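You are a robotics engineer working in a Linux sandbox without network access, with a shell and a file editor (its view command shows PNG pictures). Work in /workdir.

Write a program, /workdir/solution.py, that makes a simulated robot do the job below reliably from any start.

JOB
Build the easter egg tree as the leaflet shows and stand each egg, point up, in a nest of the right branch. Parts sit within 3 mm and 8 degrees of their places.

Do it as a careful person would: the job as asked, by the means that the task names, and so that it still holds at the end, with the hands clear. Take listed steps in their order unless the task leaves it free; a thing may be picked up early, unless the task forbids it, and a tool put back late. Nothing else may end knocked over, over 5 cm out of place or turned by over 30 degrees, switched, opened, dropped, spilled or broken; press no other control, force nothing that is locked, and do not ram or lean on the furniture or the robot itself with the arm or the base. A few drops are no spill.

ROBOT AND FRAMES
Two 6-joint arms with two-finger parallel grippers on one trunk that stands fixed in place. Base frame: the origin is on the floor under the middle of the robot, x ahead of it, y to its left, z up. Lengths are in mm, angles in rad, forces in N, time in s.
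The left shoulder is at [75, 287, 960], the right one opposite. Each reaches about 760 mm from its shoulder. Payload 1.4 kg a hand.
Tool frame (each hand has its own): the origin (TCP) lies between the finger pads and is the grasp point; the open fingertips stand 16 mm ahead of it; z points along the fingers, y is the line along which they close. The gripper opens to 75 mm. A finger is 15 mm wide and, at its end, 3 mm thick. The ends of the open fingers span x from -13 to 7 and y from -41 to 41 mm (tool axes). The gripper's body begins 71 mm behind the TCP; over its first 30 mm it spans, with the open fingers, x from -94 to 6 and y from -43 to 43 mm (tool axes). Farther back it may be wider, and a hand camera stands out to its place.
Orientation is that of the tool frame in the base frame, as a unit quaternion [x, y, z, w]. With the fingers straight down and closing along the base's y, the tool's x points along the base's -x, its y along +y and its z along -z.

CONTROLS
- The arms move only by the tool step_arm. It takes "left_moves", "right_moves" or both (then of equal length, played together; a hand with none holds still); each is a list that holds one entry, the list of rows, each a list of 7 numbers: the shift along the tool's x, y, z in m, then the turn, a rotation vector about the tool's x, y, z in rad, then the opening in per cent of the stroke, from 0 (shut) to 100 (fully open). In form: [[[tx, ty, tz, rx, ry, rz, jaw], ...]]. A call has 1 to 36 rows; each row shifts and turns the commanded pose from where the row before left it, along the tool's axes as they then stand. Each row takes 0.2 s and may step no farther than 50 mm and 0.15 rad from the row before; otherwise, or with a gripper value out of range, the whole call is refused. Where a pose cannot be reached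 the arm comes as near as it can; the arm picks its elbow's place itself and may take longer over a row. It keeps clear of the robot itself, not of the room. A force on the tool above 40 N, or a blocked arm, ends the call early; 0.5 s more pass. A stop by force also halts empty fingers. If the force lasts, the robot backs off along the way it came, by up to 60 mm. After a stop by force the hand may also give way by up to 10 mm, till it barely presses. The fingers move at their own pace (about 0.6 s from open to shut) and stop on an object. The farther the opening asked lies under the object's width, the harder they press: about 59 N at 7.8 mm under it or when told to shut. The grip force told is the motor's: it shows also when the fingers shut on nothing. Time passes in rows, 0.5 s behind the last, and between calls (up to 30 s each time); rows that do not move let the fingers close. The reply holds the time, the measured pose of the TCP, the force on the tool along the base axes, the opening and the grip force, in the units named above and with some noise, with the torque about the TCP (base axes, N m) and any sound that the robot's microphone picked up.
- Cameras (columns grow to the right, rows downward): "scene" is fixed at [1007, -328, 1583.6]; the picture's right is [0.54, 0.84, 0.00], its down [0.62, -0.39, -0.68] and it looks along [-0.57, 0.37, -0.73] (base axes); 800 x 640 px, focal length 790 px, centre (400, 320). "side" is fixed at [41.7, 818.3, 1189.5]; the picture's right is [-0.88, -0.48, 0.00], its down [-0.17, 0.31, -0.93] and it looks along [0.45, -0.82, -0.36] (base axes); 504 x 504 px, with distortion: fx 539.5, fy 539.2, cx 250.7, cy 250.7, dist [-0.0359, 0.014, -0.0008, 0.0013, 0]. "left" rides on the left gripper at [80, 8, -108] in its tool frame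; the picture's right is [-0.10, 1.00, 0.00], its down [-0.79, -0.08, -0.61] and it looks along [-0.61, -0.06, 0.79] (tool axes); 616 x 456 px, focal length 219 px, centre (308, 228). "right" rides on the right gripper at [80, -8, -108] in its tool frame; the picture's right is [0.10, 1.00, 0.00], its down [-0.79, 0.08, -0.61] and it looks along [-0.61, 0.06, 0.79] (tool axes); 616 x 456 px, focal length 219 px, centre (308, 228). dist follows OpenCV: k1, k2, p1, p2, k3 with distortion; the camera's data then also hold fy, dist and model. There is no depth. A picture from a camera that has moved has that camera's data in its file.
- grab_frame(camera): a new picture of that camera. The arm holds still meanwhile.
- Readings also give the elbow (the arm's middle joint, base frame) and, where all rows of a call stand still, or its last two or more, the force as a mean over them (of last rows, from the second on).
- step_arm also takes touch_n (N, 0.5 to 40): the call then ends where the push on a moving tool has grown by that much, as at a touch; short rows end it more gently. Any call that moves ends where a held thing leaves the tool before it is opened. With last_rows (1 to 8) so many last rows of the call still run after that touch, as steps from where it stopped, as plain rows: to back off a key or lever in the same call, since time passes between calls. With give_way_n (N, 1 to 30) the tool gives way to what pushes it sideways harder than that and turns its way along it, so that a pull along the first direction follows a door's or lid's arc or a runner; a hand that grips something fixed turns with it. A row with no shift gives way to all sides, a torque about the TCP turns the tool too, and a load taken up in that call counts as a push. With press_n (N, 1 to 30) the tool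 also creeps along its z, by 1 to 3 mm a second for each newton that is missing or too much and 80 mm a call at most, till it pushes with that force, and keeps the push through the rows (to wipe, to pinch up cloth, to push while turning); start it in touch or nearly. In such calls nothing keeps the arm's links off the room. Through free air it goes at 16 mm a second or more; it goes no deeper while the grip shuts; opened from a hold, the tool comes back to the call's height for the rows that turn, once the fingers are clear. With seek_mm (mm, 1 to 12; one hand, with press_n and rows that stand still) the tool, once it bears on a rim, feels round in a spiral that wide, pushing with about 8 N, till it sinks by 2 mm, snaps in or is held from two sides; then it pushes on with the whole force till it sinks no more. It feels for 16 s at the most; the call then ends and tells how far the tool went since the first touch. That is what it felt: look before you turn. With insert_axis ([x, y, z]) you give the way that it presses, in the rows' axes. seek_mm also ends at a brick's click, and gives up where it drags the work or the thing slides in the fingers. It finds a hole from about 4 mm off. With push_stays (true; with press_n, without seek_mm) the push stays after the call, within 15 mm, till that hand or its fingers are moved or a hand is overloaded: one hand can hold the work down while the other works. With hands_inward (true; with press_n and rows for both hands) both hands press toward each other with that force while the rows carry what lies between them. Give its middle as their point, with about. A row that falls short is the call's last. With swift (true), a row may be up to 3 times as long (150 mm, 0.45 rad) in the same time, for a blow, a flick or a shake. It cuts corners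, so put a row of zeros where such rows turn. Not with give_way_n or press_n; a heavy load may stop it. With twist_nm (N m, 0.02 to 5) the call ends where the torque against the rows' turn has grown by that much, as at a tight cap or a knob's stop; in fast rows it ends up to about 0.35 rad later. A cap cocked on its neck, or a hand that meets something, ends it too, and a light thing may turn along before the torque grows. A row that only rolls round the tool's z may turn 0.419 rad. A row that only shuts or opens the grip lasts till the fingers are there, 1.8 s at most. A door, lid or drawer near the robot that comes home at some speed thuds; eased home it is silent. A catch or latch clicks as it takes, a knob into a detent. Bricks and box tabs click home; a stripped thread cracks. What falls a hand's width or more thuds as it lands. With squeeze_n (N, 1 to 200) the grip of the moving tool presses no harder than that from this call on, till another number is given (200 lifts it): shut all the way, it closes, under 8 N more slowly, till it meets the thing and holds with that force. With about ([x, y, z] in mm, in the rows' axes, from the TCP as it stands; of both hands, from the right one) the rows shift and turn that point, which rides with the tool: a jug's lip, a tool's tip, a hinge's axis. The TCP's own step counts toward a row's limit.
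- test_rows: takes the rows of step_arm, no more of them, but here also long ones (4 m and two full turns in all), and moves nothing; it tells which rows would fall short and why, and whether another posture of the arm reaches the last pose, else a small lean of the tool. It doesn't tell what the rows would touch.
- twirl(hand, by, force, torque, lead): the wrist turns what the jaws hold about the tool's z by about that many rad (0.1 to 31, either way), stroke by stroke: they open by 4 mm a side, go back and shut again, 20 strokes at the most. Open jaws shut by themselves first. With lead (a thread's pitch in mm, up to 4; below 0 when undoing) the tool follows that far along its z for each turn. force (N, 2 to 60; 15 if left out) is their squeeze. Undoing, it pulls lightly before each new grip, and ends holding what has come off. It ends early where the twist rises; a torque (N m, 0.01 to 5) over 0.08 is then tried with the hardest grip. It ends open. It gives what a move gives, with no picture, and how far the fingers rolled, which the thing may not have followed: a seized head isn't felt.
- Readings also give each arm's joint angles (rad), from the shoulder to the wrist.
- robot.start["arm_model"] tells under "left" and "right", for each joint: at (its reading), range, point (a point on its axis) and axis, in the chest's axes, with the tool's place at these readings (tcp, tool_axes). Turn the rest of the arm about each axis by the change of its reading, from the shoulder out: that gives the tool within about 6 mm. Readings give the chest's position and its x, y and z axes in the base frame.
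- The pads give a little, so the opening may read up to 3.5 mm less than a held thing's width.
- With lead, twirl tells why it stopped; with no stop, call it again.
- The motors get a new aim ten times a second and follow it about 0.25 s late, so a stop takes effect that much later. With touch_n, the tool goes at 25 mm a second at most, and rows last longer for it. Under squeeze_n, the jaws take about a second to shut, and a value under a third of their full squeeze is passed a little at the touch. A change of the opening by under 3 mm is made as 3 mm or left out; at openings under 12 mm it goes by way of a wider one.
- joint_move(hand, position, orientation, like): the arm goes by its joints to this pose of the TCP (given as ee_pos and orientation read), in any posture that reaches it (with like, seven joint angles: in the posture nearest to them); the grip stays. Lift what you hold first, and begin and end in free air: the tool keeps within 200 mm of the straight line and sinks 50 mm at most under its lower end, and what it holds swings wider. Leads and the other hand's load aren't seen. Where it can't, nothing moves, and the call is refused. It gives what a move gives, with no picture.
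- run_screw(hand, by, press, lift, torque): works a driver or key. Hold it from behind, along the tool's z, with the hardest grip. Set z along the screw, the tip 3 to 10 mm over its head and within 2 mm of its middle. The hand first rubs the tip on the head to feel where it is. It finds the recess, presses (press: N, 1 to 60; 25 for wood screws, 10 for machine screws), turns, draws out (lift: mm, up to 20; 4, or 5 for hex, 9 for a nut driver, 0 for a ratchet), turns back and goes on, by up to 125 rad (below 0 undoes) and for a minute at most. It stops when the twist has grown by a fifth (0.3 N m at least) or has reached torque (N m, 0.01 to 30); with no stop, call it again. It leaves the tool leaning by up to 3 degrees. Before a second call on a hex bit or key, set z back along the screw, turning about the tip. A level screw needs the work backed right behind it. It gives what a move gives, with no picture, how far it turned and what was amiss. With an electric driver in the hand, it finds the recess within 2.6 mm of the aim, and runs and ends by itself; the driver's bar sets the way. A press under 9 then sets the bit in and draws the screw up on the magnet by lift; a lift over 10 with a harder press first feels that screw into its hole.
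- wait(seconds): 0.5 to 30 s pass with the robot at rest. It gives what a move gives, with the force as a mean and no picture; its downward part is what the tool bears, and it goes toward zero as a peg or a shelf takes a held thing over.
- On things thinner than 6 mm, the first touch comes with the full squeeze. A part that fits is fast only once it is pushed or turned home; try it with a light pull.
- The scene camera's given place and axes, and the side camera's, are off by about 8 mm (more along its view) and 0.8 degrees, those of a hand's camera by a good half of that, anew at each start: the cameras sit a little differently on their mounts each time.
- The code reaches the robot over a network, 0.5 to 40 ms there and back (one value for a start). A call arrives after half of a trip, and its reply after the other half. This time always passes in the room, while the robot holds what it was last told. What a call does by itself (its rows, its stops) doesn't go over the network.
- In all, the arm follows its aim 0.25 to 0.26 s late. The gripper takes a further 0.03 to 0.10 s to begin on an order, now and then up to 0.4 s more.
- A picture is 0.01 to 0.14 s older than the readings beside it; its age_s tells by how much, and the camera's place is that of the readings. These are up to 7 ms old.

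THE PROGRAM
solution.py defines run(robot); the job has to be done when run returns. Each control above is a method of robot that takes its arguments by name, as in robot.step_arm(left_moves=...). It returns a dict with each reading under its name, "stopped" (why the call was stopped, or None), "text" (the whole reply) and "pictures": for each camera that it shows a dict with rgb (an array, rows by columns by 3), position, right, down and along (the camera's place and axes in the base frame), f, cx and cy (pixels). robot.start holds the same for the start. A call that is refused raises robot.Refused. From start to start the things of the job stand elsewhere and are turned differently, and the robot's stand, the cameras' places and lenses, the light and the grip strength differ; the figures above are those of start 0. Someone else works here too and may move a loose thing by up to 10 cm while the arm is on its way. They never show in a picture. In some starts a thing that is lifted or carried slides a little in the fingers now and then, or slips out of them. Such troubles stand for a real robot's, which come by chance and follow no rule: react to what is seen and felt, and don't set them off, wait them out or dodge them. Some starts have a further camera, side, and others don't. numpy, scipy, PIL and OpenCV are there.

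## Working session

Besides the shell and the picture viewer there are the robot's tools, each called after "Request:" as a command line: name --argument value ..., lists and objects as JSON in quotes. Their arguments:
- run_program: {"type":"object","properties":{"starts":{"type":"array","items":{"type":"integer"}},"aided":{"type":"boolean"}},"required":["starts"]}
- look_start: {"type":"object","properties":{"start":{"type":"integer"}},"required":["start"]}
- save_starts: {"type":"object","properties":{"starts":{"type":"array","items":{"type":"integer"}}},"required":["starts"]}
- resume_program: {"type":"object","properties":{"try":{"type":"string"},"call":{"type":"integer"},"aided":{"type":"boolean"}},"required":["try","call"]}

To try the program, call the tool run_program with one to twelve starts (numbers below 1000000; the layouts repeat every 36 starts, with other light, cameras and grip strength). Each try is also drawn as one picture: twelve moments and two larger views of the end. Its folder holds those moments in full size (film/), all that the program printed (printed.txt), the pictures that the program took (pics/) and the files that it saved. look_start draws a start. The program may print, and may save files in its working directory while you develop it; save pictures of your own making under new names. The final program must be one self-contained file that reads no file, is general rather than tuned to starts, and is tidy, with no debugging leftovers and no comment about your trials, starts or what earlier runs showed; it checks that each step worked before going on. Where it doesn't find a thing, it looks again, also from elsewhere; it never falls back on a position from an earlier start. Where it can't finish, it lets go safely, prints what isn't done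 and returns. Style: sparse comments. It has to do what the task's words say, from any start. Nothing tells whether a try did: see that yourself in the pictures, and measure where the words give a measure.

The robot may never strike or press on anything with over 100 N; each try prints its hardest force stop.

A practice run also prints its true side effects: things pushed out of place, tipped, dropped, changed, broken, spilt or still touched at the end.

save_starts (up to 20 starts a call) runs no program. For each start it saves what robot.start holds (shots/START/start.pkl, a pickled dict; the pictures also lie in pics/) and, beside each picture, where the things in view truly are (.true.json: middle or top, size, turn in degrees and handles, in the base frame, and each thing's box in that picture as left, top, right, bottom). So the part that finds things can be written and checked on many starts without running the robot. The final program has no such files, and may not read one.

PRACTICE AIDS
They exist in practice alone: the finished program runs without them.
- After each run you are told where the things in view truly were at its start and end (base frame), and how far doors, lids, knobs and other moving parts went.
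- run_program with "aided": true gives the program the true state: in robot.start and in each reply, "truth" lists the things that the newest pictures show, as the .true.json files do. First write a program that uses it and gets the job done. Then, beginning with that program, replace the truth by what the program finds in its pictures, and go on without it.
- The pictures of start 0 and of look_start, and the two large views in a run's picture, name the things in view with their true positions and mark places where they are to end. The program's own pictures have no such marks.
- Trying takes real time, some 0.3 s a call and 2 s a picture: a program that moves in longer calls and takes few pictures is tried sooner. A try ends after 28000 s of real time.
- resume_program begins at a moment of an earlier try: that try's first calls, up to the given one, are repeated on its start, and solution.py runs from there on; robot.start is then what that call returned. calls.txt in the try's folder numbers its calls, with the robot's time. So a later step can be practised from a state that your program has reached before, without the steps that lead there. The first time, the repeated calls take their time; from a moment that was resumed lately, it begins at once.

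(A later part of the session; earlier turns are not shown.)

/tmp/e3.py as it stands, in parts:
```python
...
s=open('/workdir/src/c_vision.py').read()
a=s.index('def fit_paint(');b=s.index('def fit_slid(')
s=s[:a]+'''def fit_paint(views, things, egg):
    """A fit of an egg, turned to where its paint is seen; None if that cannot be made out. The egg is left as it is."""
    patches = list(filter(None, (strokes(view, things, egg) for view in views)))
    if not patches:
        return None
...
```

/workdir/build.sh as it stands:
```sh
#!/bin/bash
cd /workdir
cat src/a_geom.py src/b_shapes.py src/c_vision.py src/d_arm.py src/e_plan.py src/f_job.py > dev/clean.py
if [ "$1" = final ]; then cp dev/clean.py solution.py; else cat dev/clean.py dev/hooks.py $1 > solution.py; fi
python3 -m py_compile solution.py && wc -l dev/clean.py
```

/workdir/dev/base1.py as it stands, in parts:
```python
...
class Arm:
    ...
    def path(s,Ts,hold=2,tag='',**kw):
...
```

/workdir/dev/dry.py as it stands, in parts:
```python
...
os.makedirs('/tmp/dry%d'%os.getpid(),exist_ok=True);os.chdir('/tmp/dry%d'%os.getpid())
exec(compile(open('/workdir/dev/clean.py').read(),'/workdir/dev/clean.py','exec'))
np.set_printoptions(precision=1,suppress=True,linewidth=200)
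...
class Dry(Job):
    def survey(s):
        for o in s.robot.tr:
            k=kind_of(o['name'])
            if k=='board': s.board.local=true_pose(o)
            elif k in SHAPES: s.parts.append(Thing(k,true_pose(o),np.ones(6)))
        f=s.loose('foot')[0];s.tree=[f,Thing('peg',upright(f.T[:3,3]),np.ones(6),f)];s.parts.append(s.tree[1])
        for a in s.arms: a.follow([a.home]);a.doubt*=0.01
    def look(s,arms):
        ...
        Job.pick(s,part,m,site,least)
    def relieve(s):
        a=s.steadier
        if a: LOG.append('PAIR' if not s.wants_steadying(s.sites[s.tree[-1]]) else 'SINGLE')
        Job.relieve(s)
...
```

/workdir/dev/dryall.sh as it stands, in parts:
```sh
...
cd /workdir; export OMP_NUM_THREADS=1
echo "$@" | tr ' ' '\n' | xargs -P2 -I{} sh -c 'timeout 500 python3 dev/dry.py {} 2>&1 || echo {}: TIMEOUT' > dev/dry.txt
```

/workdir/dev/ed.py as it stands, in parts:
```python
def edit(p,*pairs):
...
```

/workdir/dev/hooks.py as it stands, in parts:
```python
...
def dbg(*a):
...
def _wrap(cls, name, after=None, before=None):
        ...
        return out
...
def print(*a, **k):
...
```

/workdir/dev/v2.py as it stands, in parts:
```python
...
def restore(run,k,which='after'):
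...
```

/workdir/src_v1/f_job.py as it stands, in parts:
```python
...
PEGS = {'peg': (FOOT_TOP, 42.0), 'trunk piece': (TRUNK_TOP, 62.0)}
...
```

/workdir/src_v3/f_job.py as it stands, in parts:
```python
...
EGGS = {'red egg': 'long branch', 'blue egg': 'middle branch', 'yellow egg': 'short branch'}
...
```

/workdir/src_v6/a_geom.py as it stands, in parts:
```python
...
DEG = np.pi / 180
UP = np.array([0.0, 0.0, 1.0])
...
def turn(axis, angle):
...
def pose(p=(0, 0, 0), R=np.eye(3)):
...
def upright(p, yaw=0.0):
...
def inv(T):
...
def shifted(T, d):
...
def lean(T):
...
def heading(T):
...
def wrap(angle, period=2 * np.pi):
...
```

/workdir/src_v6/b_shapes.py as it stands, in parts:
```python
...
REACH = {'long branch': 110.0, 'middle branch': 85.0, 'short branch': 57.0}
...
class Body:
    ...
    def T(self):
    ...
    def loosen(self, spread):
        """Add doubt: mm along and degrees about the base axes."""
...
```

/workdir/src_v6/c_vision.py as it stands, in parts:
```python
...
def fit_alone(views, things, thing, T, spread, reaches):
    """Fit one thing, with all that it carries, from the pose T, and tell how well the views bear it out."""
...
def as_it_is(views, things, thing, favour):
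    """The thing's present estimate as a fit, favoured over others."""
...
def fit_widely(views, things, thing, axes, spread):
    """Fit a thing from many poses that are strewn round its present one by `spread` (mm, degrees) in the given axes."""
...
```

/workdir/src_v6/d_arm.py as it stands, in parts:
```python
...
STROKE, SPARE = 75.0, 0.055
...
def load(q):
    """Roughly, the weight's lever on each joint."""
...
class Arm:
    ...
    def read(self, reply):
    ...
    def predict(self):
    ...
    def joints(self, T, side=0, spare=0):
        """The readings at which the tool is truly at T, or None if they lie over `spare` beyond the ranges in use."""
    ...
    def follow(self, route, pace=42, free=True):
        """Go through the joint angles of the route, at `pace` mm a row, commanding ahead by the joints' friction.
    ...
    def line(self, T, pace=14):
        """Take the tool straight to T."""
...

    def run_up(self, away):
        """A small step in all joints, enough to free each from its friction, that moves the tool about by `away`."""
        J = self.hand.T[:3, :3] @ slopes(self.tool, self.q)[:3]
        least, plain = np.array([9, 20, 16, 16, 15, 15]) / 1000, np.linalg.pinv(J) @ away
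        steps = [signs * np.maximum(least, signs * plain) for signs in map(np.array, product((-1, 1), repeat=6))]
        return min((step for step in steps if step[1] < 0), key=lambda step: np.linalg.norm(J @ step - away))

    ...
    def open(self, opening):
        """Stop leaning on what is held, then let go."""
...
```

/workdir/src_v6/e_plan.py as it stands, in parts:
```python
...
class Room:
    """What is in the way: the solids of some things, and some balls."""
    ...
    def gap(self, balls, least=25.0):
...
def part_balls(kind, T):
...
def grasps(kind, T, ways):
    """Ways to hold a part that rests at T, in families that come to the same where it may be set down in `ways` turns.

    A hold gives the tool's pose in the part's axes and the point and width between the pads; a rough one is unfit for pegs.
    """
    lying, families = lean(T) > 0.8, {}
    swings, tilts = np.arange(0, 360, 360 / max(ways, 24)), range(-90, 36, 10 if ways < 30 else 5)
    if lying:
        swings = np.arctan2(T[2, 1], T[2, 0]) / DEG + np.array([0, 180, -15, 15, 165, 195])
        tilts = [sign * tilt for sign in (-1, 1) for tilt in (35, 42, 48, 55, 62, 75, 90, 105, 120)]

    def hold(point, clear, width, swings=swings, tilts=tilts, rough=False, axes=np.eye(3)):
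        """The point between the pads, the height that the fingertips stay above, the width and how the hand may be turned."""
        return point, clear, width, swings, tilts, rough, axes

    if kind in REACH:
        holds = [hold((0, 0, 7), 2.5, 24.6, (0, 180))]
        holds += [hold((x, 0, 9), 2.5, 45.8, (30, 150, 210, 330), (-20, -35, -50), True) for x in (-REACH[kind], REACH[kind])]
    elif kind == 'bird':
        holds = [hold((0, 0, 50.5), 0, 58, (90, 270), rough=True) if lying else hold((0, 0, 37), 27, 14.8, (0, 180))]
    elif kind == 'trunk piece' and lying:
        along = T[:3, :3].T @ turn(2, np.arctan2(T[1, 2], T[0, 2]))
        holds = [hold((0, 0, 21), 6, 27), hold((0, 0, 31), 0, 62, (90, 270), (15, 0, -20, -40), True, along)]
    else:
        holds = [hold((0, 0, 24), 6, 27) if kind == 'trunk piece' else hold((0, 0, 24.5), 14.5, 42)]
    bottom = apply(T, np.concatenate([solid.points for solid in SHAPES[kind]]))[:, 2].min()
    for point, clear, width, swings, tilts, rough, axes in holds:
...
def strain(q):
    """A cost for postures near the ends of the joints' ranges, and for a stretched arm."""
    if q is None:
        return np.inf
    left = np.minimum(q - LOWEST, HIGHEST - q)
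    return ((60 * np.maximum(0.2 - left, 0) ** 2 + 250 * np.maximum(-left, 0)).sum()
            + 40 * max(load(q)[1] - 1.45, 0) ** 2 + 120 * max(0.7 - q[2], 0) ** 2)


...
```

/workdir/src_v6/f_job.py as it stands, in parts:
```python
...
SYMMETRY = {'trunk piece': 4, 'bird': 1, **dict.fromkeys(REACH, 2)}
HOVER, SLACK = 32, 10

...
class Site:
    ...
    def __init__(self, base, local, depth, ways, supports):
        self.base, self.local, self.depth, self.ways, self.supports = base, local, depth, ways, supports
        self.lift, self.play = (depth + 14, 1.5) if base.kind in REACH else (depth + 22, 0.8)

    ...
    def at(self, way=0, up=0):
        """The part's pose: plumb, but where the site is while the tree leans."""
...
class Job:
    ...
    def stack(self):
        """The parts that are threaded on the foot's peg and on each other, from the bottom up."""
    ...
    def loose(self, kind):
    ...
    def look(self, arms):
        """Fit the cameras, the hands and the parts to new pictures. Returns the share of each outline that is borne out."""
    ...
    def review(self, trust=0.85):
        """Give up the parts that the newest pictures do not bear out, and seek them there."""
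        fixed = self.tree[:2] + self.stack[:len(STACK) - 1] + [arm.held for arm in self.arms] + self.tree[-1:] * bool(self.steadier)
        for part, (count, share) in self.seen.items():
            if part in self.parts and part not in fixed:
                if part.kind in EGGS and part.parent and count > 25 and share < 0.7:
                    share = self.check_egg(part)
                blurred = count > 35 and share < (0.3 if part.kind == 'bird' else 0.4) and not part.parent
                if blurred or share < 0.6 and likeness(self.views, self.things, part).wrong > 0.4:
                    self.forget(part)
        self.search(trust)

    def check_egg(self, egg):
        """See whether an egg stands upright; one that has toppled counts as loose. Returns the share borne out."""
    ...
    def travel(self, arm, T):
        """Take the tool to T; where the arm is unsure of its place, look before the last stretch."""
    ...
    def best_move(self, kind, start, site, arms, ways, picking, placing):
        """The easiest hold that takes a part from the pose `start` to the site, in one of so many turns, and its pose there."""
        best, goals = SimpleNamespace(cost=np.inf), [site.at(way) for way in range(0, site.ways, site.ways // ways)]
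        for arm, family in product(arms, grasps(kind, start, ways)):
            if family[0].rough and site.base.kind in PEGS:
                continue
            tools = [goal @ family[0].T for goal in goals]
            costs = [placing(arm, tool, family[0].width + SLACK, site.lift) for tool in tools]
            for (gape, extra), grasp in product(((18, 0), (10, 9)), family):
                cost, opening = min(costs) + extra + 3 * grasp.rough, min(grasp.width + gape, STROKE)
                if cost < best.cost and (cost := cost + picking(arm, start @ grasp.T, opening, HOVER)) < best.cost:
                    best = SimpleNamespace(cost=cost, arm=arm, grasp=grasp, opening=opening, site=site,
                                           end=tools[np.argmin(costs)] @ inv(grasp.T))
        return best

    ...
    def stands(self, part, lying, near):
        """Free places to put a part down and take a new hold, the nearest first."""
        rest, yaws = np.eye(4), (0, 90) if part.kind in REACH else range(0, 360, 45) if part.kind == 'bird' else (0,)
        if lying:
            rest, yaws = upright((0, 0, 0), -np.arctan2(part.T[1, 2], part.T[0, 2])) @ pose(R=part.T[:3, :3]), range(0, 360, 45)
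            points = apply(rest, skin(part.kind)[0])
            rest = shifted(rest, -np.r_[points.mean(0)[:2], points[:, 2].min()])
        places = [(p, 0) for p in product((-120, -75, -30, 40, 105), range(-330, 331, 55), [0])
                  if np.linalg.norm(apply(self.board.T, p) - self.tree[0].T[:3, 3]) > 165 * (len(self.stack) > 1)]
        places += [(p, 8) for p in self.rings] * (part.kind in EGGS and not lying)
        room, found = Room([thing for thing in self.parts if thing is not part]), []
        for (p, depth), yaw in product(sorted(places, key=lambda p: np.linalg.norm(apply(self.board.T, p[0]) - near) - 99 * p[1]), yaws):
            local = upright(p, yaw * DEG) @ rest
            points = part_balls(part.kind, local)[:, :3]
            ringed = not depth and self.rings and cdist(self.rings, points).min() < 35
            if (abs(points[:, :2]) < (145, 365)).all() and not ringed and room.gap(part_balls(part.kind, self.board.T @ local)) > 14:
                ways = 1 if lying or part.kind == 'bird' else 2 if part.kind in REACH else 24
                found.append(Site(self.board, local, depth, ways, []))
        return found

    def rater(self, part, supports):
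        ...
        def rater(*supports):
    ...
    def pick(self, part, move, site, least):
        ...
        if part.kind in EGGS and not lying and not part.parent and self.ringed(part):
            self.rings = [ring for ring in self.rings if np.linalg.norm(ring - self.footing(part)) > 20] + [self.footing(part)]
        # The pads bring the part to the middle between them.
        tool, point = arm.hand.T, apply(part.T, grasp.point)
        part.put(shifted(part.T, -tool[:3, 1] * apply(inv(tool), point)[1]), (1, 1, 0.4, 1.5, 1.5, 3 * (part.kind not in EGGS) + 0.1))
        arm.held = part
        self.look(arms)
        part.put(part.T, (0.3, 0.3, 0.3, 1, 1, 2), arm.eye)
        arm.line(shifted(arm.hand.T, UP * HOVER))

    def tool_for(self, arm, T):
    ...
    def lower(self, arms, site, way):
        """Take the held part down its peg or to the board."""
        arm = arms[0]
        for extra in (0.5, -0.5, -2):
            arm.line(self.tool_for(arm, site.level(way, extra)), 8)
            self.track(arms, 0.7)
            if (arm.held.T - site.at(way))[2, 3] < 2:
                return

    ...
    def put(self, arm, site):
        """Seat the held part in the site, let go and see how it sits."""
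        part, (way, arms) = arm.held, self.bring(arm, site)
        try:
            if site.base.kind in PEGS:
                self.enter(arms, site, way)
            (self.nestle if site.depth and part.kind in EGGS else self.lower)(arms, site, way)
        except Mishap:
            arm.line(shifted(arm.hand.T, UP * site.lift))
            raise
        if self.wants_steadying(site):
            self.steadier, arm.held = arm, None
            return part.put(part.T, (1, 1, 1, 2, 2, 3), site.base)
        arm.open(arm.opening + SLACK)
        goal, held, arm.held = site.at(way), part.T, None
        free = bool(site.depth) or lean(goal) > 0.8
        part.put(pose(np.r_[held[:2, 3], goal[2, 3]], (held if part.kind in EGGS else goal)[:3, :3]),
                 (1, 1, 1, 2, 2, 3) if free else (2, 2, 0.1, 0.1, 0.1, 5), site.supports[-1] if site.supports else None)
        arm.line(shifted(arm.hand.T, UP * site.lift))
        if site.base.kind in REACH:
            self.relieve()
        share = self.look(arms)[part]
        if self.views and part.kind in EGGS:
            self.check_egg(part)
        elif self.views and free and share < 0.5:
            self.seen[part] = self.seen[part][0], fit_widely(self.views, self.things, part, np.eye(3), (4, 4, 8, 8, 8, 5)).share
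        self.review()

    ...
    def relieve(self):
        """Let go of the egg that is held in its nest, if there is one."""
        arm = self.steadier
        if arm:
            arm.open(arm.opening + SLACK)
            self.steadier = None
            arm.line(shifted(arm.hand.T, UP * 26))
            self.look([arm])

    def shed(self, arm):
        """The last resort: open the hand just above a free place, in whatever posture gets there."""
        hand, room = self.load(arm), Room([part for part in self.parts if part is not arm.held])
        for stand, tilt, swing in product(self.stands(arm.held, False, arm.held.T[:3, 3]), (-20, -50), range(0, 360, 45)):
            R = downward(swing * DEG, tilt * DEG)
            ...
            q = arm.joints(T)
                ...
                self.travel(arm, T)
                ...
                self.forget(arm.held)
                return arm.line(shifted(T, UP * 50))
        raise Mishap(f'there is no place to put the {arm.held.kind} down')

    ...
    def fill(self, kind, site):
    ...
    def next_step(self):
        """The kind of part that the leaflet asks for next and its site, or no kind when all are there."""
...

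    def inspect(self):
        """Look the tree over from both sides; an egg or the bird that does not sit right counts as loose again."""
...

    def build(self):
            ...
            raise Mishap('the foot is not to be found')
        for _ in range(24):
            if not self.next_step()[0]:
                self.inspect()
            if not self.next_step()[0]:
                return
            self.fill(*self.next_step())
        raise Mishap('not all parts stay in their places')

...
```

```bash
cd /workdir; export OMP_NUM_THREADS=1; sed -n 28,68p runs/016_start175/log.txt | cut -c1-150; echo; sed -n 70,84p runs/016_start178/log.txt | cut -c1-170; python3 dev/w5.py 178 15:24 long | cut -c1-150
```

```text
[19 71s]   line r err [-0.1  0.3 -2.9] F [ 0.4 -0.1 -0.6]
[21 73s] look#8 r 0.4mm 0.1deg m0.72 held [-0.  -0.2  0.1] [-0.5 -0.1  0.3] tp:176/85 0.3s
[22 76s] travel 0.7s right err [-2.  -0.5 -5.5]
[23 80s] watch 0.5s left True eye-target [ 11.5 255.2  75.5]
[25 80s] look#9 r 2.6mm 0.5deg m0.76 l 2.5mm 0.4deg m0.66 held [-0.2  0.  -0.1] [ 0.1  0.2 -0.3] tp:211/80 bi:56/57 0.6s
[25 80s]   spin trunk piece by 0.1 hd 89.3
[25 80s] search 0.0s missing [] 
[26 82s]   line r err [-1.9 -0.3 -4.5] F [ 0.4  0.2 -1.2]
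[28 82s] look#10 r 2.6mm 0.5deg m0.76 l 0.3mm 0.0deg m0.70 held [-0.  -0.1 -0.1] [ 0.1 -0.1  0.3] tp:211/75 bi:57/60 0.8s
[28 82s]   slid trunk piece share 0.74 by 0.0
[29 86s]   hit r err [1.  0.8 1.6]
[29 86s]   miss 0.80 h 5.1 [0.81, 0.62]
[30 87s]   hit r err [2.4 1.3 2.1]
[30 87s]   miss 2.05 h 5.6 [2.07, 1.0]
[31 90s]   hit r err [-0.8  0.3 -1.3]
[31 90s]   miss 0.65 h 2.2 [-0.64, 0.51]
[33 90s] look#11 r 0.4mm 0.2deg m0.79 l 0.7mm 0.1deg m0.72 held [ 0.1  0.  -0.1] [-0.5  0.   0.3] tp:211/76 0.9s
[33 90s]   miss 0.97 h 1.5 [-0.96, 0.65]
[34 92s]   hit r err [1.2 1.4 2.9]
[34 92s]   miss 0.99 h 6.4 [0.65, 0.98]
[35 94s]   hit r err [-0.1  0.3  0.6]
[35 94s]   miss 0.38 h 4.1 [-0.38, 0.21]
[37 94s] look#12 r 0.4mm 0.1deg m0.80 l 0.4mm 0.1deg m0.72 held [-0.  -0.1 -0.1] [-0.4  0.   0.1] tp:209/77 1.0s
[37 94s]   miss 0.39 h 4.4 [-0.2, 0.39]
[38 97s]   dip r moved [-2.2 -0.7 -6. ] F [-0.5 -0.5  0.5]
[38 97s]   miss 0.97 h -1.5 [-0.96, 0.51]
[39 99s]   line r err [-0.8  0.   3.6] F [2.8 1.1 0.7]
[39 99s]   miss 0.62 h -3.4 [0.32, 0.61]
[39 99s]   miss 0.62 h -3.4 [0.32, 0.61]
[41 99s] look#13 r 0.6mm 0.1deg m0.79 l 0.4mm 0.0deg m0.74 held [ 0.1 -0.4  0.7] [-2.7  0.4 -0.6] tp:211/81 1.0s
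[41 99s]   miss 0.53 h -2.0 [0.54, 0.45]
[42 101s]   line r err [-0.   0.6  0. ] F [7.4 3.1 3. ]
[44 101s] look#14 r 0.5mm 0.2deg m0.76 l 0.3mm 0.1deg m0.70 held [-0.  -0.2  0.1] [-1.3  0.3 -0.3] tp:217/84 0.6s
[46 104s]   open r (36.7,) 36.8
[46 104s] >> the right arm cannot reach
[46 104s] plan 0.6s trunk piece [486.9 -46.  778.1] lean 0.0 hd 88.8 cost 1.0 right to peg [492.  -43.3 778.1] tilt -10 rough 0
[48 114s] travel 0.4s right err [-1.4 -0.8 -3.2]
[49 114s] look#15 r 0.6mm 0.0deg m0.68  0.4s
[49 114s] search 0.0s missing [] 
[49 114s]   spin trunk piece by -1.3 hd 85.2
[49 114s] >> the trunk piece is in its place after all

[58 132s] plan 0.2s long branch [436.1 349.6 752. ] lean 0.0 hd 112.9 cost 0.5 left to trunk piece [379.3 161.8 812. ] tilt -10 rough 0
[59 140s] travel 0.2s left err [ 2.8  0.7 -0.8]
[60 140s] look#20 l 1.1mm 0.2deg m0.50 lb:257/50 0.3s
[60 140s] FORGET long branch [430.8 349.4 752. ] lean 0.0 hd 115.0
[60 140s] search 0.6s missing ['long branch'] 
[60 140s] >> the long branch is not where it was
[61 147s] watch 0.5s left True eye-target [-122.8   -7.5  198.6]
[62 147s] look#21 l 0.8mm 0.2deg m0.72  0.3s
[62 147s] search 0.8s missing [] lb [ 79.1 187.6   0. ] lean 0.0 hd 112.4
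[62 147s] plan 0.1s long branch [434.9 350.5 752. ] lean 0.0 hd 113.4 cost 0.5 left to trunk piece [379.5 162.1 812. ] tilt -10 rough 0
[63 152s] travel 0.1s left err [-0.6  0.7  0.9]
[64 152s] look#22 l 1.3mm 0.2deg m0.52 lb:252/51 0.4s
[64 152s] FORGET long branch [431.  349.4 752. ] lean 0.0 hd 115.0
[64 152s] search 0.7s missing ['long branch'] 
[64 152s] >> the long branch is not where it was
15 lon est[466.3 387.6 763.7] l0 h91 true[470 385 760] l0 y-90
16 lon est[465.9 388.  763.7] l0 h91 true[470 385 760] l0 y-90
17 lon est[465.9 388.  763.7] l0 h91 true[470 385 760] l0 y-90
18 lon est[465.2 387.9 763.6] l0 h91 true[469 385 761] l0 y-90
19 
20 lon est[441.4 348.4 763.7] l0 h115 true[444 346 770] l4 y-65
21 
22 lon est[441.5 348.2 763.7] l0 h115 true[444 346 770] l4 y-65
23 
```

```bash
cd /workdir; export OMP_NUM_THREADS=1; cat > /tmp/q.py <<'E'
exec(open('/workdir/dev/v2.py').read())
for k in range(7,16):
    job,arms=restore('016_start175',k);a=job.arms[1]
    print(k,a.q,'bias',a.bias[:6],'up',a.joints(shifted(a.hand.T,UP*38),0,9),a.hand.T[:3,3],a.held and (a.held.T[:3,3],round(lean(a.held.T)/DEG,1)),job.tree[1].T[:3,3])
for k in (20,22):
    job,arms=restore('016_start178',k,'before');job.look(arms);p=job.loose('long branch')[0]
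    print(job.seen[p],p.T[:3,3]);T=p.T
    print('asis',as_it_is(job.views,job.things,p,0).quality)
    f=fit_alone(job.views,job.things,p,T,(3,3,6,5,5,4),(8,4,2,1.5));print(f.share,f.quality,f.T[:3,3],lean(f.T)/DEG,heading(f.T)/DEG)
    p.local=T;f=fit_widely(job.views,job.things,p,np.eye(3),(2,2,4,3,3,3));print(f.share,f.quality,f.T[:3,3],lean(f.T)/DEG,heading(f.T)/DEG)
E
python3 /tmp/q.py; python3 dev/w5.py 175 10:17 trunk | cut -c1-200
```

```text
7 [0.54 0.61 1.84 0.71 0.13 1.77] bias [-0.01  0.01 -0.02  0.02  0.02 -0.07] up [0.53 0.53 1.79 0.84 0.13 1.77] [376.26 -91.64 779.9 ] (array([376.07, -91.23, 752.11]), np.float64(2.0)) [491.45 -44.09 752.03]
8 [0.51 0.75 1.36 0.99 0.1  1.42] bias [-0.01  0.01 -0.02  0.02  0.02 -0.07] up [0.51 0.72 1.27 1.11 0.11 1.42] [436.7  -62.79 832.36] (array([436.34, -61.98, 804.66]), np.float64(1.5)) [491.66 -43.95 752.03]
9 [0.5  1.15 0.6  1.3  0.05 0.79] bias [-0.    0.02 -0.02  0.01  0.03 -0.07] up None [492.11 -43.57 838.57] (array([490.74, -43.81, 810.83]), np.float64(0.8)) [492.03 -43.94 752.02]
10 [0.49 1.15 0.64 1.26 0.04 0.79] bias [-0.01  0.02 -0.02  0.01  0.03 -0.07] up None [493.83 -46.56 827.74] (array([492.29, -46.59, 799.98]), np.float64(0.5)) [492.1  -43.63 752.04]
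11 [0.49 1.16 0.64 1.25 0.04 0.8 ] bias [-0.01  0.02 -0.02  0.01  0.03 -0.07] up None [493.   -42.7  823.49] (array([491.42, -42.53, 795.6 ]), np.float64(0.1)) [491.99 -43.48 752.05]
12 [0.49 1.17 0.6  1.28 0.04 0.8 ] bias [-0.01  0.02 -0.02  0.01  0.03 -0.07] up None [494.49 -42.52 826.4 ] (array([493.02, -42.24, 798.46]), np.float64(0.3)) [492.01 -43.42 752.05]
13 [0.49 1.15 0.67 1.23 0.04 0.8 ] bias [-0.01  0.01 -0.02  0.01  0.03 -0.07] up [0.49 1.21 0.41 1.44 0.04 0.8 ] [492.96 -43.59 819.23] (array([491.9 , -43.22, 792.01]), np.float64(3.0)) [492.05 -43.35 752.05]
14 [0.48 1.29 0.46 1.35 0.01 0.78] bias [-0.01  0.01 -0.02  0.01  0.03 -0.07] up None [494.19 -43.73 805.21] (array([491.98, -43.36, 778.19]), np.float64(1.6)) [492.1  -43.33 752.06]
15 [0.5  1.02 0.87 1.18 0.11 1.11] bias [-0.01  0.01 -0.02  0.01  0.03 -0.07] up [0.5  1.02 0.7  1.33 0.1  1.11] [485.36 -47.08 833.65] None [492.11 -43.2  752.06]
(np.int64(257), np.float64(0.4980544747081712)) [430.79 349.36 752.  ]
asis 0.2644441183049575
0.7509025270758123 0.9649920405038576 [429.88 349.38 757.71] 2.523840204831605 115.51795175256076
0.8526315789473684 1.335878906637998 [429.81 349.29 760.45] 2.949597595790047 115.38764870613328
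(np.int64(252), np.float64(0.5079365079365079)) [430.95 349.38 752.  ]
asis 0.31372119823469913
0.7158273381294964 0.7185900937382799 [430.13 348.78 755.99] 0.7800531953897909 115.4633018190157
0.8652482269503546 1.360622159765606 [429.79 349.34 760.5 ] 2.776776842541759 115.35911538107919
10 tru est[ 389.2 -163.1  786. ] l0 h-1 true[ 390 -165  783] l0 y-90 | tru* est[491.8 -42.8 834. ] l1 h89 true[491 -43 831] l3 y1 | tru est[ 315.2 -469.6  754.9] l94 h-66 true[ 321 -471  753] l94 y12
11 tru est[ 389.3 -163.1  786. ] l0 h-1 true[ 390 -165  783] l0 y-90 | tru* est[490.7 -38.9 829.6] l0 h89 true[490 -39 827] l1 y1 | tru est[ 315.2 -469.6  754.9] l94 h-66 true[ 321 -471  753] l94 y12
12 tru est[ 389.2 -163.   786. ] l0 h-2 true[ 390 -165  783] l0 y-90 | tru* est[492.1 -38.7 832.4] l0 h89 true[491 -38 830] l1 y0 | tru est[ 315.2 -469.6  754.9] l94 h-66 true[ 321 -471  753] l94 y12
13 tru est[ 389.2 -163.1  786. ] l0 h-2 true[ 390 -165  783] l0 y-90 | tru* est[489.5 -39.4 825.9] l3 h88 true[489 -39 823] l1 y0 | tru est[ 315.1 -469.6  754.9] l94 h-66 true[ 321 -471  753] l94 y12
14 tru est[ 389.1 -163.1  786. ] l0 h-2 true[ 390 -165  783] l0 y-90 | tru* est[490.4 -39.5 812.2] l2 h89 true[490 -40 809] l1 y0 | tru est[ 315.1 -469.6  754.9] l94 h-66 true[ 321 -471  753] l94 y12
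15 tru est[ 389.1 -163.4  786. ] l0 h-1 true[ 390 -165  783] l0 y-90 | tru est[489.6 -40.1 811.9] l1 h86 true[490 -40 809] l0 y0 | tru est[ 315.1 -469.7  754.9] l94 h-66 true[ 321 -471  753] l94 y12
16 tru est[ 389.1 -163.4  786. ] l0 h-1 true[ 390 -165  783] l0 y-90 | tru est[490.4 -39.9 812. ] l0 h85 true[490 -40 809] l0 y0 | tru est[ 315.1 -469.7  754.9] l94 h-66 true[ 321 -471  753] l94 y12
```

```bash
cd /workdir; export OMP_NUM_THREADS=1; cat dev/x2.py; echo ---; cat dev/x3.py; echo ---; python3 dev/x2.py 016 2>&1 | cut -c1-200 | head -60
```

```text
# trunk yaw: estimate minus truth, by stage
exec(open('/workdir/dev/u1.py').read().split("if __name__")[0])
import re,glob
for r in sorted(glob.glob('/workdir/runs/%s_*'%sys.argv[1])):
    run=r.split('/')[-1];SN,TR=load(run);out={};
    for k,sn in enumerate(SN[:90]):
        if 'after' not in sn or 'before' not in sn: continue
        st=sn['before'];W=worlds(st);B=st['bodies'];tr=(TR.get(st['pic']+1) or [])+(TR.get(st['pic']+2) or [] if len(sn['arms'])==2 else [])
        h=next((x['held'] for x in st['arms'] if x['held'] is not None),None)
        n=len([i for i in st['tree'] if B[i][0]=='trunk piece'])
        if h is not None and B[h][0]=='trunk piece':
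            t=true_of(tr,'trunk piece',bbc('trunk piece',W[h]))
            if t and lean(W[h])<.5: out.setdefault(n,[]).append('%.0f'%(wrap(heading(W[h])-t['yaw']*DEG,np.pi/2)/DEG))
        elif n and h is not None and len(st['tree'])==2*n+1:
            i=st['tree'][-1];t=true_of(tr,'trunk piece',bbc('trunk piece',W[i]))
            if t: out.setdefault(n-1,[]).append('s%.0f/%.0f'%(wrap(heading(W[i])-t['yaw']*DEG,np.pi/2)/DEG,wrap(t['yaw']*DEG,np.pi/2)/DEG))
    print(run[-2:],' | '.join(' '.join([x for x in v if x[0]!='s'][:7]+[x for x in v if x[0]=='s'][:4]) for v in out.values()))
---
# true yaw of the stack over time (only changes)
exec(open('/workdir/dev/u1.py').read().split("if __name__")[0])
import re,glob
for r in sorted(glob.glob('/workdir/runs/%s_*'%sys.argv[1])):
    run=r.split('/')[-1];SN,TR=load(run);hist={};foot=None
    for p,tr in TR.items():
        for o in tr or []:
            k=kind_of(o['name'])
            if k=='foot': foot=np.array(o['centre']);hist.setdefault('foot',[]).append((p,round(wrap(o['yaw']*DEG,np.pi/2)/DEG)))
            if foot is None or 'egg' in k or k=='foot' or np.linalg.norm(o['centre'][:2]-foot[:2])>6: continue
            for name,z in (('t1',809),('lb',820),('t2',855),('mb',866),('t3',901),('sb',912),('bi',945)):
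                if abs(o['centre'][2]-z)<2.5 and name[0]==k[0]: hist.setdefault(name,[]).append((p,round(wrap(o['yaw']*DEG,np.pi/2)/DEG)))
    def ch(h):
        o=[h[0]]
        for x in h[1:]:
            if abs(x[1]-o[-1][1])>=2: o.append(x)
        if o[-1][1]!=h[-1][1]: o.append(h[-1])
        return ','.join('%d'%y+('@%d'%p if i else '') for i,(p,y) in enumerate(o))
    print(run[-2:],' '.join('%s:%s'%(k,ch(h)) for k,h in hist.items()))
---
56 -2 -3 -3 -3 -3 -4 -3 s-3/2 s-3/2 s-3/2 s-3/2 | 5 5 -2 -4 -3 -3 -3 s-1/1 s-1/1 s-1/1 s-1/1 | -3 -3 -1 -1 -1 -1 -2 s-1/0 s-1/0 s-1/0 s-1/0
57 -1 -0 -1 -3 -2 -2 -2 s-1/1 s-1/1 s-0/1 s-0/1 | -5 -6 -1 -0 -1 -0 -0 s-2/0 s-2/0 s-1/0 s-1/0 | -7 -6 -1 -1 -1 -0 -1 s-1/0 s-1/0
60 0 1 4 3 2 1 s1/-2 s1/-2 s1/-2 s1/-2 | -1 -1 8 14 13 12 13 s-1/-3 s-1/-3 s-0/-3 s0/-3 | -2 -1 -2 -2 -1 -1 -1
63 -1 -1 -2 2 1 1 0 s-0/-2 s-0/-2 s-1/-2 s-0/-2 | -2 -4 -1 -1 -1 -1 -1 s-1/0 s-1/0 s-1/0 s-1/0 | -3 -3 -3 -1 -1 -2 -2 s-2/1 s-2/1 s-2/1 s-2/1
65 0 -1 5 5 5 4 4 s5/-3 s5/-3 s5/-3 s5/-3 | -1 -3 3 1 2 2 2 s1/2 s1/2 s2/2 s2/2 | -2 -0 1 1 0 1 1 s1/1 s1/1 s1/1 s1/1
67 -1 -2 -2 -2 -3 -2 -2 s-1/2 s-1/2 s-0/2 s-0/2 | -2 -3 -2 -6 -5 -5 -5 s-1/4 s-1/4 s-1/4 s-1/4 | 3 3 1 1 1 1 0 s-1/1 s-1/1 s-2/1 s-1/1
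69 2 -1 4 2 1 1 s1/-1 s1/-1 s1/-1 s1/-1 | 2 1 3 3 3 2 2 s2/-1 s2/-1 s2/-1 s2/-1 | 3 5 6 -0 -0 1 1 s0/0 s0/0 s1/0 s0/0
72 -0 1 0 -0 -0 -2 s-2/-1 s-2/-1 s-3/-1 s-2/-1 | -2 -2 -1 -2 -2 -2 s-3/0 s-3/0 s-3/0 s-2/0 | -2 -2 -1 -1 -0 -0 -0 s-1/-2 s-1/-2 s-1/-2 s-1/-2
74 -1 -2 -4 -4 -4 -4 -4 s-0/0 s-0/0 s-0/0 s-0/0 | -3 -4 -4 2 3 2 2 s-1/-2 s-1/-2 s-1/-2 s-1/-2 | 0 1 3 2 1 0 0
75 2 -3 -3 -2 -2 -1 -1 s-5/0 s-5/0 s-5/0 s-4/0 | -5 -5 -3 -4 -4 -4 s-5/3 s-5/3 s-5/3 s-4/3 | -2 -2 2 0 -0 -1 -1 s-3/0 s-3/0 s-3/0 s-3/0
77 1 2 -1 -3 -2 -2 -3 s-1/2 s-1/2 s-0/2 s-0/2 | -4 -3 4 4 4 4 4 s1/-4 s2/-4 s1/-4 s1/-4 | 1 1 -6 -6 -5 -5 -4 s-1/2 s-1/2 s-1/2 s-0/2
78 1 1 0 1 0 -0 -0 s1/1 s1/1 s1/1 s1/1 | 1 2 1 -0 -0 -0 s1/1 s1/1 s1/1 s1/1 | 0 -0 2 2 2 2 2
```

```bash
cd /workdir; export OMP_NUM_THREADS=1; python3 dev/x3.py 016 2>&1 | cut -c1-260;  python3 dev/x3.py 014 2>&1 | cut -c1-260; sed -n 1,12p runs/016_start165/printed.txt | cut -c1-300
```

```text
56 foot:0 t1:2,0@37 lb:1,0@242 t2:1 mb:0,2@196 t3:1,3@222,5@224,4@242 sb:0,2@220,4@222,6@224,4@237 bi:1,3@222,4@242
57 foot:0 t1:2,0@63 lb:1,0@381 t2:0 mb:1,0@381 t3:0 sb:0,1@381
60 foot:0 t1:-2,0@40 lb:0 t2:-3,0@110 mb:0 t3:2,0@156 sb:0,1@277 bi:0
63 foot:0 t1:-2,0@49 lb:0 t2:0,1@252 mb:0 t3:1,-1@147,1@234 sb:0,2@234,1@252 bi:-1,1@234
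65 foot:0 t1:-3,-1@42,4@56,2@70,3@237 lb:1,6@56 t2:2 mb:1,2@237 t3:1,3@170 sb:1,3@180,4@237 bi:2,4@232
67 foot:0 t1:2,1@250 lb:1 t2:5,2@80,1@250 mb:1,3@212,2@250 t3:1 sb:1,-1@227,1@231,0@250 bi:-2,0@199,1@250
69 foot:0 t1:-1,1@191,0@281 lb:0,2@183 t2:-1,1@181,0@281 mb:0,2@190,0@222 t3:0,2@189,0@233,1@281 sb:0,2@183,0@263 bi:2,0@263,1@281
72 foot:0 t1:-1,0@223 lb:0 t2:0,2@78,-1@103,0@223 mb:2,1@223 t3:-2,0@118 sb:1 bi:0,1@223
74 foot:0 t1:0,-3@83,-1@91 lb:1,-1@85,0@149 t2:-3,-1@107 mb:0,-1@149 t3:-1
75 foot:0 t1:0 lb:1 t2:3,0@83 mb:0,2@225 t3:1,-2@145,0@229 sb:0,2@241,0@247,3@276 bi:-3,0@229,1@283
77 foot:0 t1:2,-1@60,1@185 lb:1,2@263 t2:-4,-1@76,1@218,3@220 mb:-1,2@216,4@220 t3:3,1@142,-1@163,1@216,3@244 sb:1,3@220,4@263 bi:-1,1@185,3@244
78 foot:0 t1:1,-1@60,1@77,0@260 lb:-1 t2:1,-1@125,0@260 mb:0 t3:-1,0@260 sb:0,1@260 bi:2,0@183
09 foot:0 t1:1,-1@255,1@370,2@376 lb:0,-2@251,0@305,-2@323,1@370 t2:5,2@143,0@174,-2@251,0@302,2@370 mb:2,0@243,-2@255,0@276,2@370 t3:-1,-3@251,0@347,2@370 sb:0,-2@245,-4@257,-2@264,0@361,1@376 bi:-2,-4@251,-2@347,0@370,1@375
10 foot:0 t1:3,0@37 lb:0 t2:3,1@70,-2@299 mb:1,-1@224,1@257,-1@275,-2@304 t3:1,-1@203,1@259,-1@275,-2@304 sb:0,-2@210,0@257,-4@299 bi:-1,1@261,-1@275,-2@304
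12 foot:0 t1:0,2@83,0@99 lb:2,0@245,1@323 t2:0,2@142,-1@243,1@245,0@323 mb:2,-1@243,1@245,3@260,2@323 t3:3,1@160,-1@180,1@245,-1@312,-3@318 sb:0,-2@243,0@245,-2@260,0@296,-2@310,-5@316 bi:-2,0@202,2@260,0@312,-2@316
15 foot:0 t1:3,1@81,0@433
16 foot:0 t1:3,1@38,-1@65,3@219,1@220,-1@256,-4@267,-3@355 lb:1,-1@178,1@214,-1@216,3@219,1@220,-1@235,-6@267,-4@273,-5@355 t2:-3,-1@86,-3@192,-1@205,1@214,-1@216,2@219,0@227,-6@267,-4@269,-2@302 mb:-1,-3@192,-1@205,1@214,-1@216,2@219,0@225,-2@260,-6@267,-4@26
17 foot:0 t1:1,-1@85,-3@93,-2@378 lb:1,-1@93,-2@378 t2:-7,-5@111,-1@113,-3@311,-2@378 mb:-1,-3@311,-1@344 t3:0,-2@283,-4@285,-6@315,-4@331,-2@359 sb:1,-1@283,-3@298,-1@344,-3@369,-2@378 bi:-5,-7@311,-5@342,-3@357,-2@378
19 foot:0 t1:-1,-2@252 lb:0,-2@171 t2:-4,0@84,-1@252 mb:0 t3:1,-1@147 sb:0,-2@173,0@193,-3@239,-1@241 bi:-1,1@224,-1@237
22 foot:0 t1:-2,0@55,2@210 lb:-1,2@210 t2:0,2@210,4@318 mb:0,2@210,4@318 t3:2,0@133,2@286,5@314,7@316,8@328 sb:0,3@207,5@277,9@314,12@318,11@328 bi:-1,2@207,-1@210,1@312,4@314,6@316
23 foot:0 t1:1,0@273 lb:0 t2:3,0@76,2@173,0@193 mb:0,2@172,0@194 t3:2,0@142,2@174,0@192 sb:0,-2@266,-3@273 bi:1,-1@266,0@273
26 foot:0 t1:0,1@261 lb:-1,0@261 t2:-1,1@212,0@261 mb:0,1@261 t3:-2,0@125,-1@261 sb:0,3@240,1@242,-2@254,-4@256 bi:-1,1@219,-2@256
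35 foot:0 t1:1,-1@369,0@445 lb:0,-2@367,-4@375,-3@445 t2:2,0@330,2@355,-2@367,-4@373,-2@379,0@409 mb:1,-3@367,-5@369,-2@379,2@409 t3:1,-1@287,2@355,-2@367,-4@369,-2@379,0@390,-2@392,-1@408 sb:-1,-4@369,-2@379,0@390,-2@392,-1@408 bi:-1,-4@369,-2@379,1@390
43 foot:0 t1:0 lb:0 t2:-3,-1@135,0@331 mb:-1,1@284 t3:0,-2@245,0@284,2@309,0@311,-1@331 sb:1,-1@255,2@284,0@311,-1@331 bi:-4,-2@284,0@309,-1@331
```

```bash
cd /workdir; export OMP_NUM_THREADS=1; cat dev/ed.py; cat > /tmp/e.py <<'E'
import sys;sys.path.insert(0,'/workdir/dev')
from ed import edit
edit('src/e_plan.py',
("""        holds = [hold((0, 0, 7), 2.5, 24.6, (0, 180))]
        holds += [hold((x, 0, 9), 2.5, 45.8, (30, 150, 210, 330), (-20, -35, -50), True) for x in (-REACH[kind], REACH[kind])]
""","""        holds = [hold((0, 0, 7), 2.5, 24.6, (0, 180), range(-60, 31, 5))]
        holds += [hold((x, 0, 9), 2.5, 45.8, (0, 30, 150, 180, 210, 330), (-20, -35, -45, -55), True) for x in (-REACH[kind], REACH[kind])]
"""),
("the point and width between the pads; a rough one is unfit for pegs.","the point and width between the pads; a rough one is less sure."),
("""+ 40 * max(load(q)[1] - 1.45, 0) ** 2 + 120 * max(0.7 - q[2], 0) ** 2)""","""+ 40 * max(load(q)[1] - 1.45, 0) ** 2 + 120 * max(0.7 - q[2], 0) ** 2 + 4 * max(1.1 - q[2], 0) ** 2)"""))
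edit('src/d_arm.py',
("""    def run_up(self, away):""",'''    def rise(self, height):
        """Lift the tool as far toward this height as the arm reaches, leaning it a little if that helps."""
        start = self.hand.T
        goals = [shifted(start, UP * up) @ pose(R=turn(1, tilt * DEG)) for up in np.linspace(height, 0, 5) for tilt in (0, -3, 3, -6, 6)]
        self.line(next((T for T in goals if self.joints(T, 0, SPARE / 2) is not None), start))

    def run_up(self, away):'''))
edit('src/f_job.py',
("(depth + 22, 0.8)","(max(depth + 22, 38), 0.8)"),
("""            if family[0].rough and site.base.kind in PEGS:
                continue
""","""            roughness = family[0].rough * (3 if site.base.kind not in PEGS else 11 if kind in REACH else np.nan)
"""),
("""min(costs) + extra + 3 * grasp.rough,""","""min(costs) + extra + roughness,"""),
("""            roughness = family[0].rough * (3 if site.base.kind not in PEGS else 11 if kind in REACH else np.nan)
""","""            roughness = 0 if not family[0].rough else 3 if site.base.kind not in PEGS else ROUGH if kind in REACH else np.inf
"""),
("HOVER, SLACK = 32, 10","HOVER, SLACK, ROUGH = 32, 10, 11"),
("""        room, found = Room([thing for thing in self.parts if thing is not part]), []
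""","""        room, found, berth = Room([thing for thing in self.parts if thing is not part]), [], 40 if part.kind == 'bird' else 14
"""),
("room.gap(part_balls(part.kind, self.board.T @ local)) > 14:","room.gap(part_balls(part.kind, self.board.T @ local), 50) > berth:"),
("""            share = self.check_egg(part)
        if not part.parent and not hidden""","""            share = self.check_egg(part)
        elif self.views and not hidden and part.kind in REACH and share < least + 0.1:
            self.seen[part] = self.seen[part][0], (share := fit_widely(self.views, self.things, part, np.eye(3), (2, 2, 4, 3, 3, 3)).share)
        if not part.parent and not hidden"""),
("        arm.line(shifted(arm.hand.T, UP * HOVER))\n","        arm.rise(HOVER)\n"),
("""            arm.line(shifted(arm.hand.T, UP * site.lift))
            raise""","""            arm.rise(site.lift)
            raise"""),
("        arm.line(shifted(arm.hand.T, UP * site.lift))\n        if site.base.kind in REACH:","        arm.rise(site.lift)\n        if site.base.kind in REACH:"),
("            arm.line(shifted(arm.hand.T, UP * 26))","            arm.rise(26)"),
("return arm.line(shifted(T, UP * 50))","return arm.rise(50)"),
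("if (arm.held.T - site.at(way))[2, 3] < 2:","if (arm.held.T - site.at(way))[2, 3] < (4.5 if site.base is self.board and arm.held.kind not in EGGS else 2):"),
("""    def inspect(self):""",'''    def askew(self, part):
        return wrap(heading(inv(self.board.T) @ part.T), np.pi / 2)

    def square(self, branch):
        """Turn a branch back in line with the board: an open finger nudges one of its nests, a little at a time."""
        rate, reach, opening = self.rater(branch, []), REACH[branch.kind], 60
        holds = [grasp for family in grasps(branch.kind, branch.T, 2) for grasp in family if grasp.rough]
        arm, grasp = min(product(self.arms, holds), key=lambda pair: rate(pair[0], branch.T @ pair[1].T, opening, HOVER))
        if rate(arm, branch.T @ grasp.T, opening, HOVER) > 25:
            return
        arm.jaw, play = opening, (opening - grasp.width) / 2 / abs(grasp.T[1, 1]) / reach
        self.travel(arm, shifted(branch.T @ grasp.T, UP * HOVER))
        for height in (HOVER, 12, 0):
            arm.line(shifted(branch.T @ grasp.T, UP * height))
            self.look([arm])
        for _ in range(6):
            nudge = -np.clip(self.askew(branch), -4 / reach, 4 / reach)
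            arm.line(branch.T @ upright((0, 0, 0), nudge + np.sign(nudge) * play) @ grasp.T, 6)
            branch.local = branch.local @ upright((0, 0, 0), nudge / 2)
            for part in self.stack:
                part.loosen((0, 0, 0, 0, 0, 3 if part is branch else 1))
            self.look([arm])
            if self.askew(branch) * np.sign(nudge) > -1.5 * DEG:
                break
        arm.line(branch.T @ grasp.T)
        arm.rise(HOVER)
        self.look([arm])

    def inspect(self):'''),
("""        for _ in range(24):
            if not self.next_step()[0]:
                self.inspect()
            if not self.next_step()[0]:
                return
            self.fill(*self.next_step())
""","""        squared = []
        for _ in range(28):
            if not self.next_step()[0]:
                self.inspect()
            crooked = [part for part in self.stack[1::2] if abs(self.askew(part)) > ASKEW * DEG and squared.count(part) < 2]
            if self.next_step()[0]:
                self.fill(*self.next_step())
            elif crooked:
                squared.append(crooked[0])
                self.square(crooked[0])
            else:
                return
"""),
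("HOVER, SLACK, ROUGH = 32, 10, 11","HOVER, SLACK, ROUGH, ASKEW = 32, 10, 11, 4.5"),
)
E
python3 /tmp/e.py; cat >> dev/hooks.py <<'E'
_wrap(Job, 'square', lambda s, o, b, t, p: dbg('SQUARED', p.kind, 'from %.1f' % b, 'to', np.array([s.askew(x) / DEG for x in s.stack])), lambda s, p: s.askew(p) / DEG)
E
sed -i 's/^_wrap(Job, .inspect., lambda s, \*a: dbg(.INSPECT., /_wrap(Job, "inspect", lambda s, *a: dbg("INSPECT", np.array([s.askew(x) \/ DEG for x in s.stack]), /' dev/hooks.py; ./build.sh
python3 - <<'E'
import sys;sys.path.insert(0,'/workdir/dev')
from ed import edit
edit('dev/dry.py',("        for a in s.arms: a.follow([a.home]);a.doubt*=0.01","        for a in s.arms: a.bias[12]=float(os.environ.get('DX',0));a.predict();a.follow([a.home]);a.doubt*=0.01"),
("    def relieve(s):","    def inspect(s):\n        Job.inspect(s)\n        if os.environ.get('SQ'):\n            for b in s.stack[1::2]:\n                t=s.robot.t;s.square(b);LOG.append('sq%.0f'%(s.robot.t-t))\n    def relieve(s):"))
E
DX=-25 SQ=1 V=1 dev/dryall.sh 30 14 18 6; cat dev/dry.txt
```

```text
def edit(p,*pairs):
    p='/workdir/'+p;s=open(p).read()
    for a,b in pairs:
        assert s.count(a)>=1,a
        s=s.replace(a,b,1)
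    open(p,'w').write(s)
2179 dev/clean.py
Still running in the background as job /tmp/bash_jobs.1000/412c543fa8a0 (pid 6788).
```

```bash
sleep 200; cat /workdir/dev/dry.txt
```

```text
30: picks 17 sim 610s pics 249 cpu 381s | trunk l c2 t-30 | long l c14 t-45 rough | watch True 350 | trunk r c2 t-50 | middle l c2 t-35 | trunk r c2 t-90 | short l c12 t-35 rough | bird l c3 t-40 | red r c7* t-30 | red l c3 t-50 | red r c6 t-40 | PAIR | blue r c37* t-20 | blue r c37* t0 | blue l c36 t-80 | blue r c2 t-40 | PAIR | yellow r c6* t-30 | yellow l c3 t-50 | yellow r c2 t-40 | sq13 | sq13 | sq14
14: picks 16 sim 601s pics 243 cpu 402s | trunk r c2 t-30 | long l c13 t-45 rough | trunk r c2 t-30 | middle l c3 t-45 | trunk r c1 t-40 | short l c13 t-45 rough | bird r c2 t-50 | red r c7* t-30 | red l c3 t-50 | red r c5 t-40 | PAIR | blue r c38* t-40 | blue l c37* t0 | blue r c33 t-80 | SINGLE | blue r c1 t-30 | yellow r c3 t-55 | yellow r c1 t-40 | sq13 | sq19 | sq16
18: picks 12 sim 389s pics 171 cpu 414s | trunk l c1 t-30 | long l c11* t-45 rough | long l c3 t25 | trunk l c1 t-30 | middle l c2 t-25 | trunk l c2 t-40 | short l c12 t-35 rough | bird r c6* t-10 | bird l c2 t-40 | red r c7* t-30 | red l c2 t-50 | red r c5 t-40 | PAIR | !no hold takes the blue egg to its place | !no hold takes the blue egg to its place | !no hold takes the blue egg to its place | FAIL 'many'
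```

```bash
cd /workdir; cat > dev/expB.py <<'E'
ROUGH = -8
_ask = Job.askew; _OFF = {}
Job.askew = lambda s, p: _ask(s, p) - _OFF.get(p.kind, 0) * DEG
_ins = Job.inspect; _done = []
def _inspect(s):
    _ins(s)
    if not _done and not s.next_step()[0]:
        _done.append(1)
        for b, off in ((s.stack[1], -6), (s.stack[5], 7)):
            _OFF[b.kind] = off; dbg('MISSQUARE', b.kind); s.square(b); _OFF.clear()
        _ins(s)
Job.inspect = _inspect
E
sleep 60; cat dev/dry.txt | tail -1; ./build.sh dev/expB.py; cp dev/clean.py /tmp/clean_dry.py; sed -i "s#open('/workdir/dev/clean.py').read(),'/workdir/dev/clean.py'#open(os.environ.get('SRC','/workdir/dev/clean.py')).read(),'/workdir/dev/clean.py'#" dev/dry.py; (export OMP_NUM_THREADS=1; for s in 18 20 14 30 4 17 25 6; do SRC=/tmp/clean_dry.py DX=-15 V=1 nice -n 15 timeout 1500 python3 dev/dry.py $s; done > dev/dry15.txt 2>&1 &)
```

```text
6: picks 18 sim 630s pics 262 cpu 396s | trunk l c1 t-30 | long l c11* t-45 rough | long l c3 t-45 | trunk l c2 t-30 | middle l c2 t-35 | trunk l c3 t-50 | short l c12 t-35 rough | bird r c3 t-60 | watch True 302 | red r c7* t-30 | red l c3 t-50 | red r c3 t-40 | PAIR | blue r c36* t-20 | blue r c36* t0 | blue l c35 t-80 | blue r c2 t-40 | PAIR | yellow r c6* t-30 | yellow l c3 t-50 | yellow r c2 t-40 | sq13 | sq21 | sq14
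2179 dev/clean.py
```

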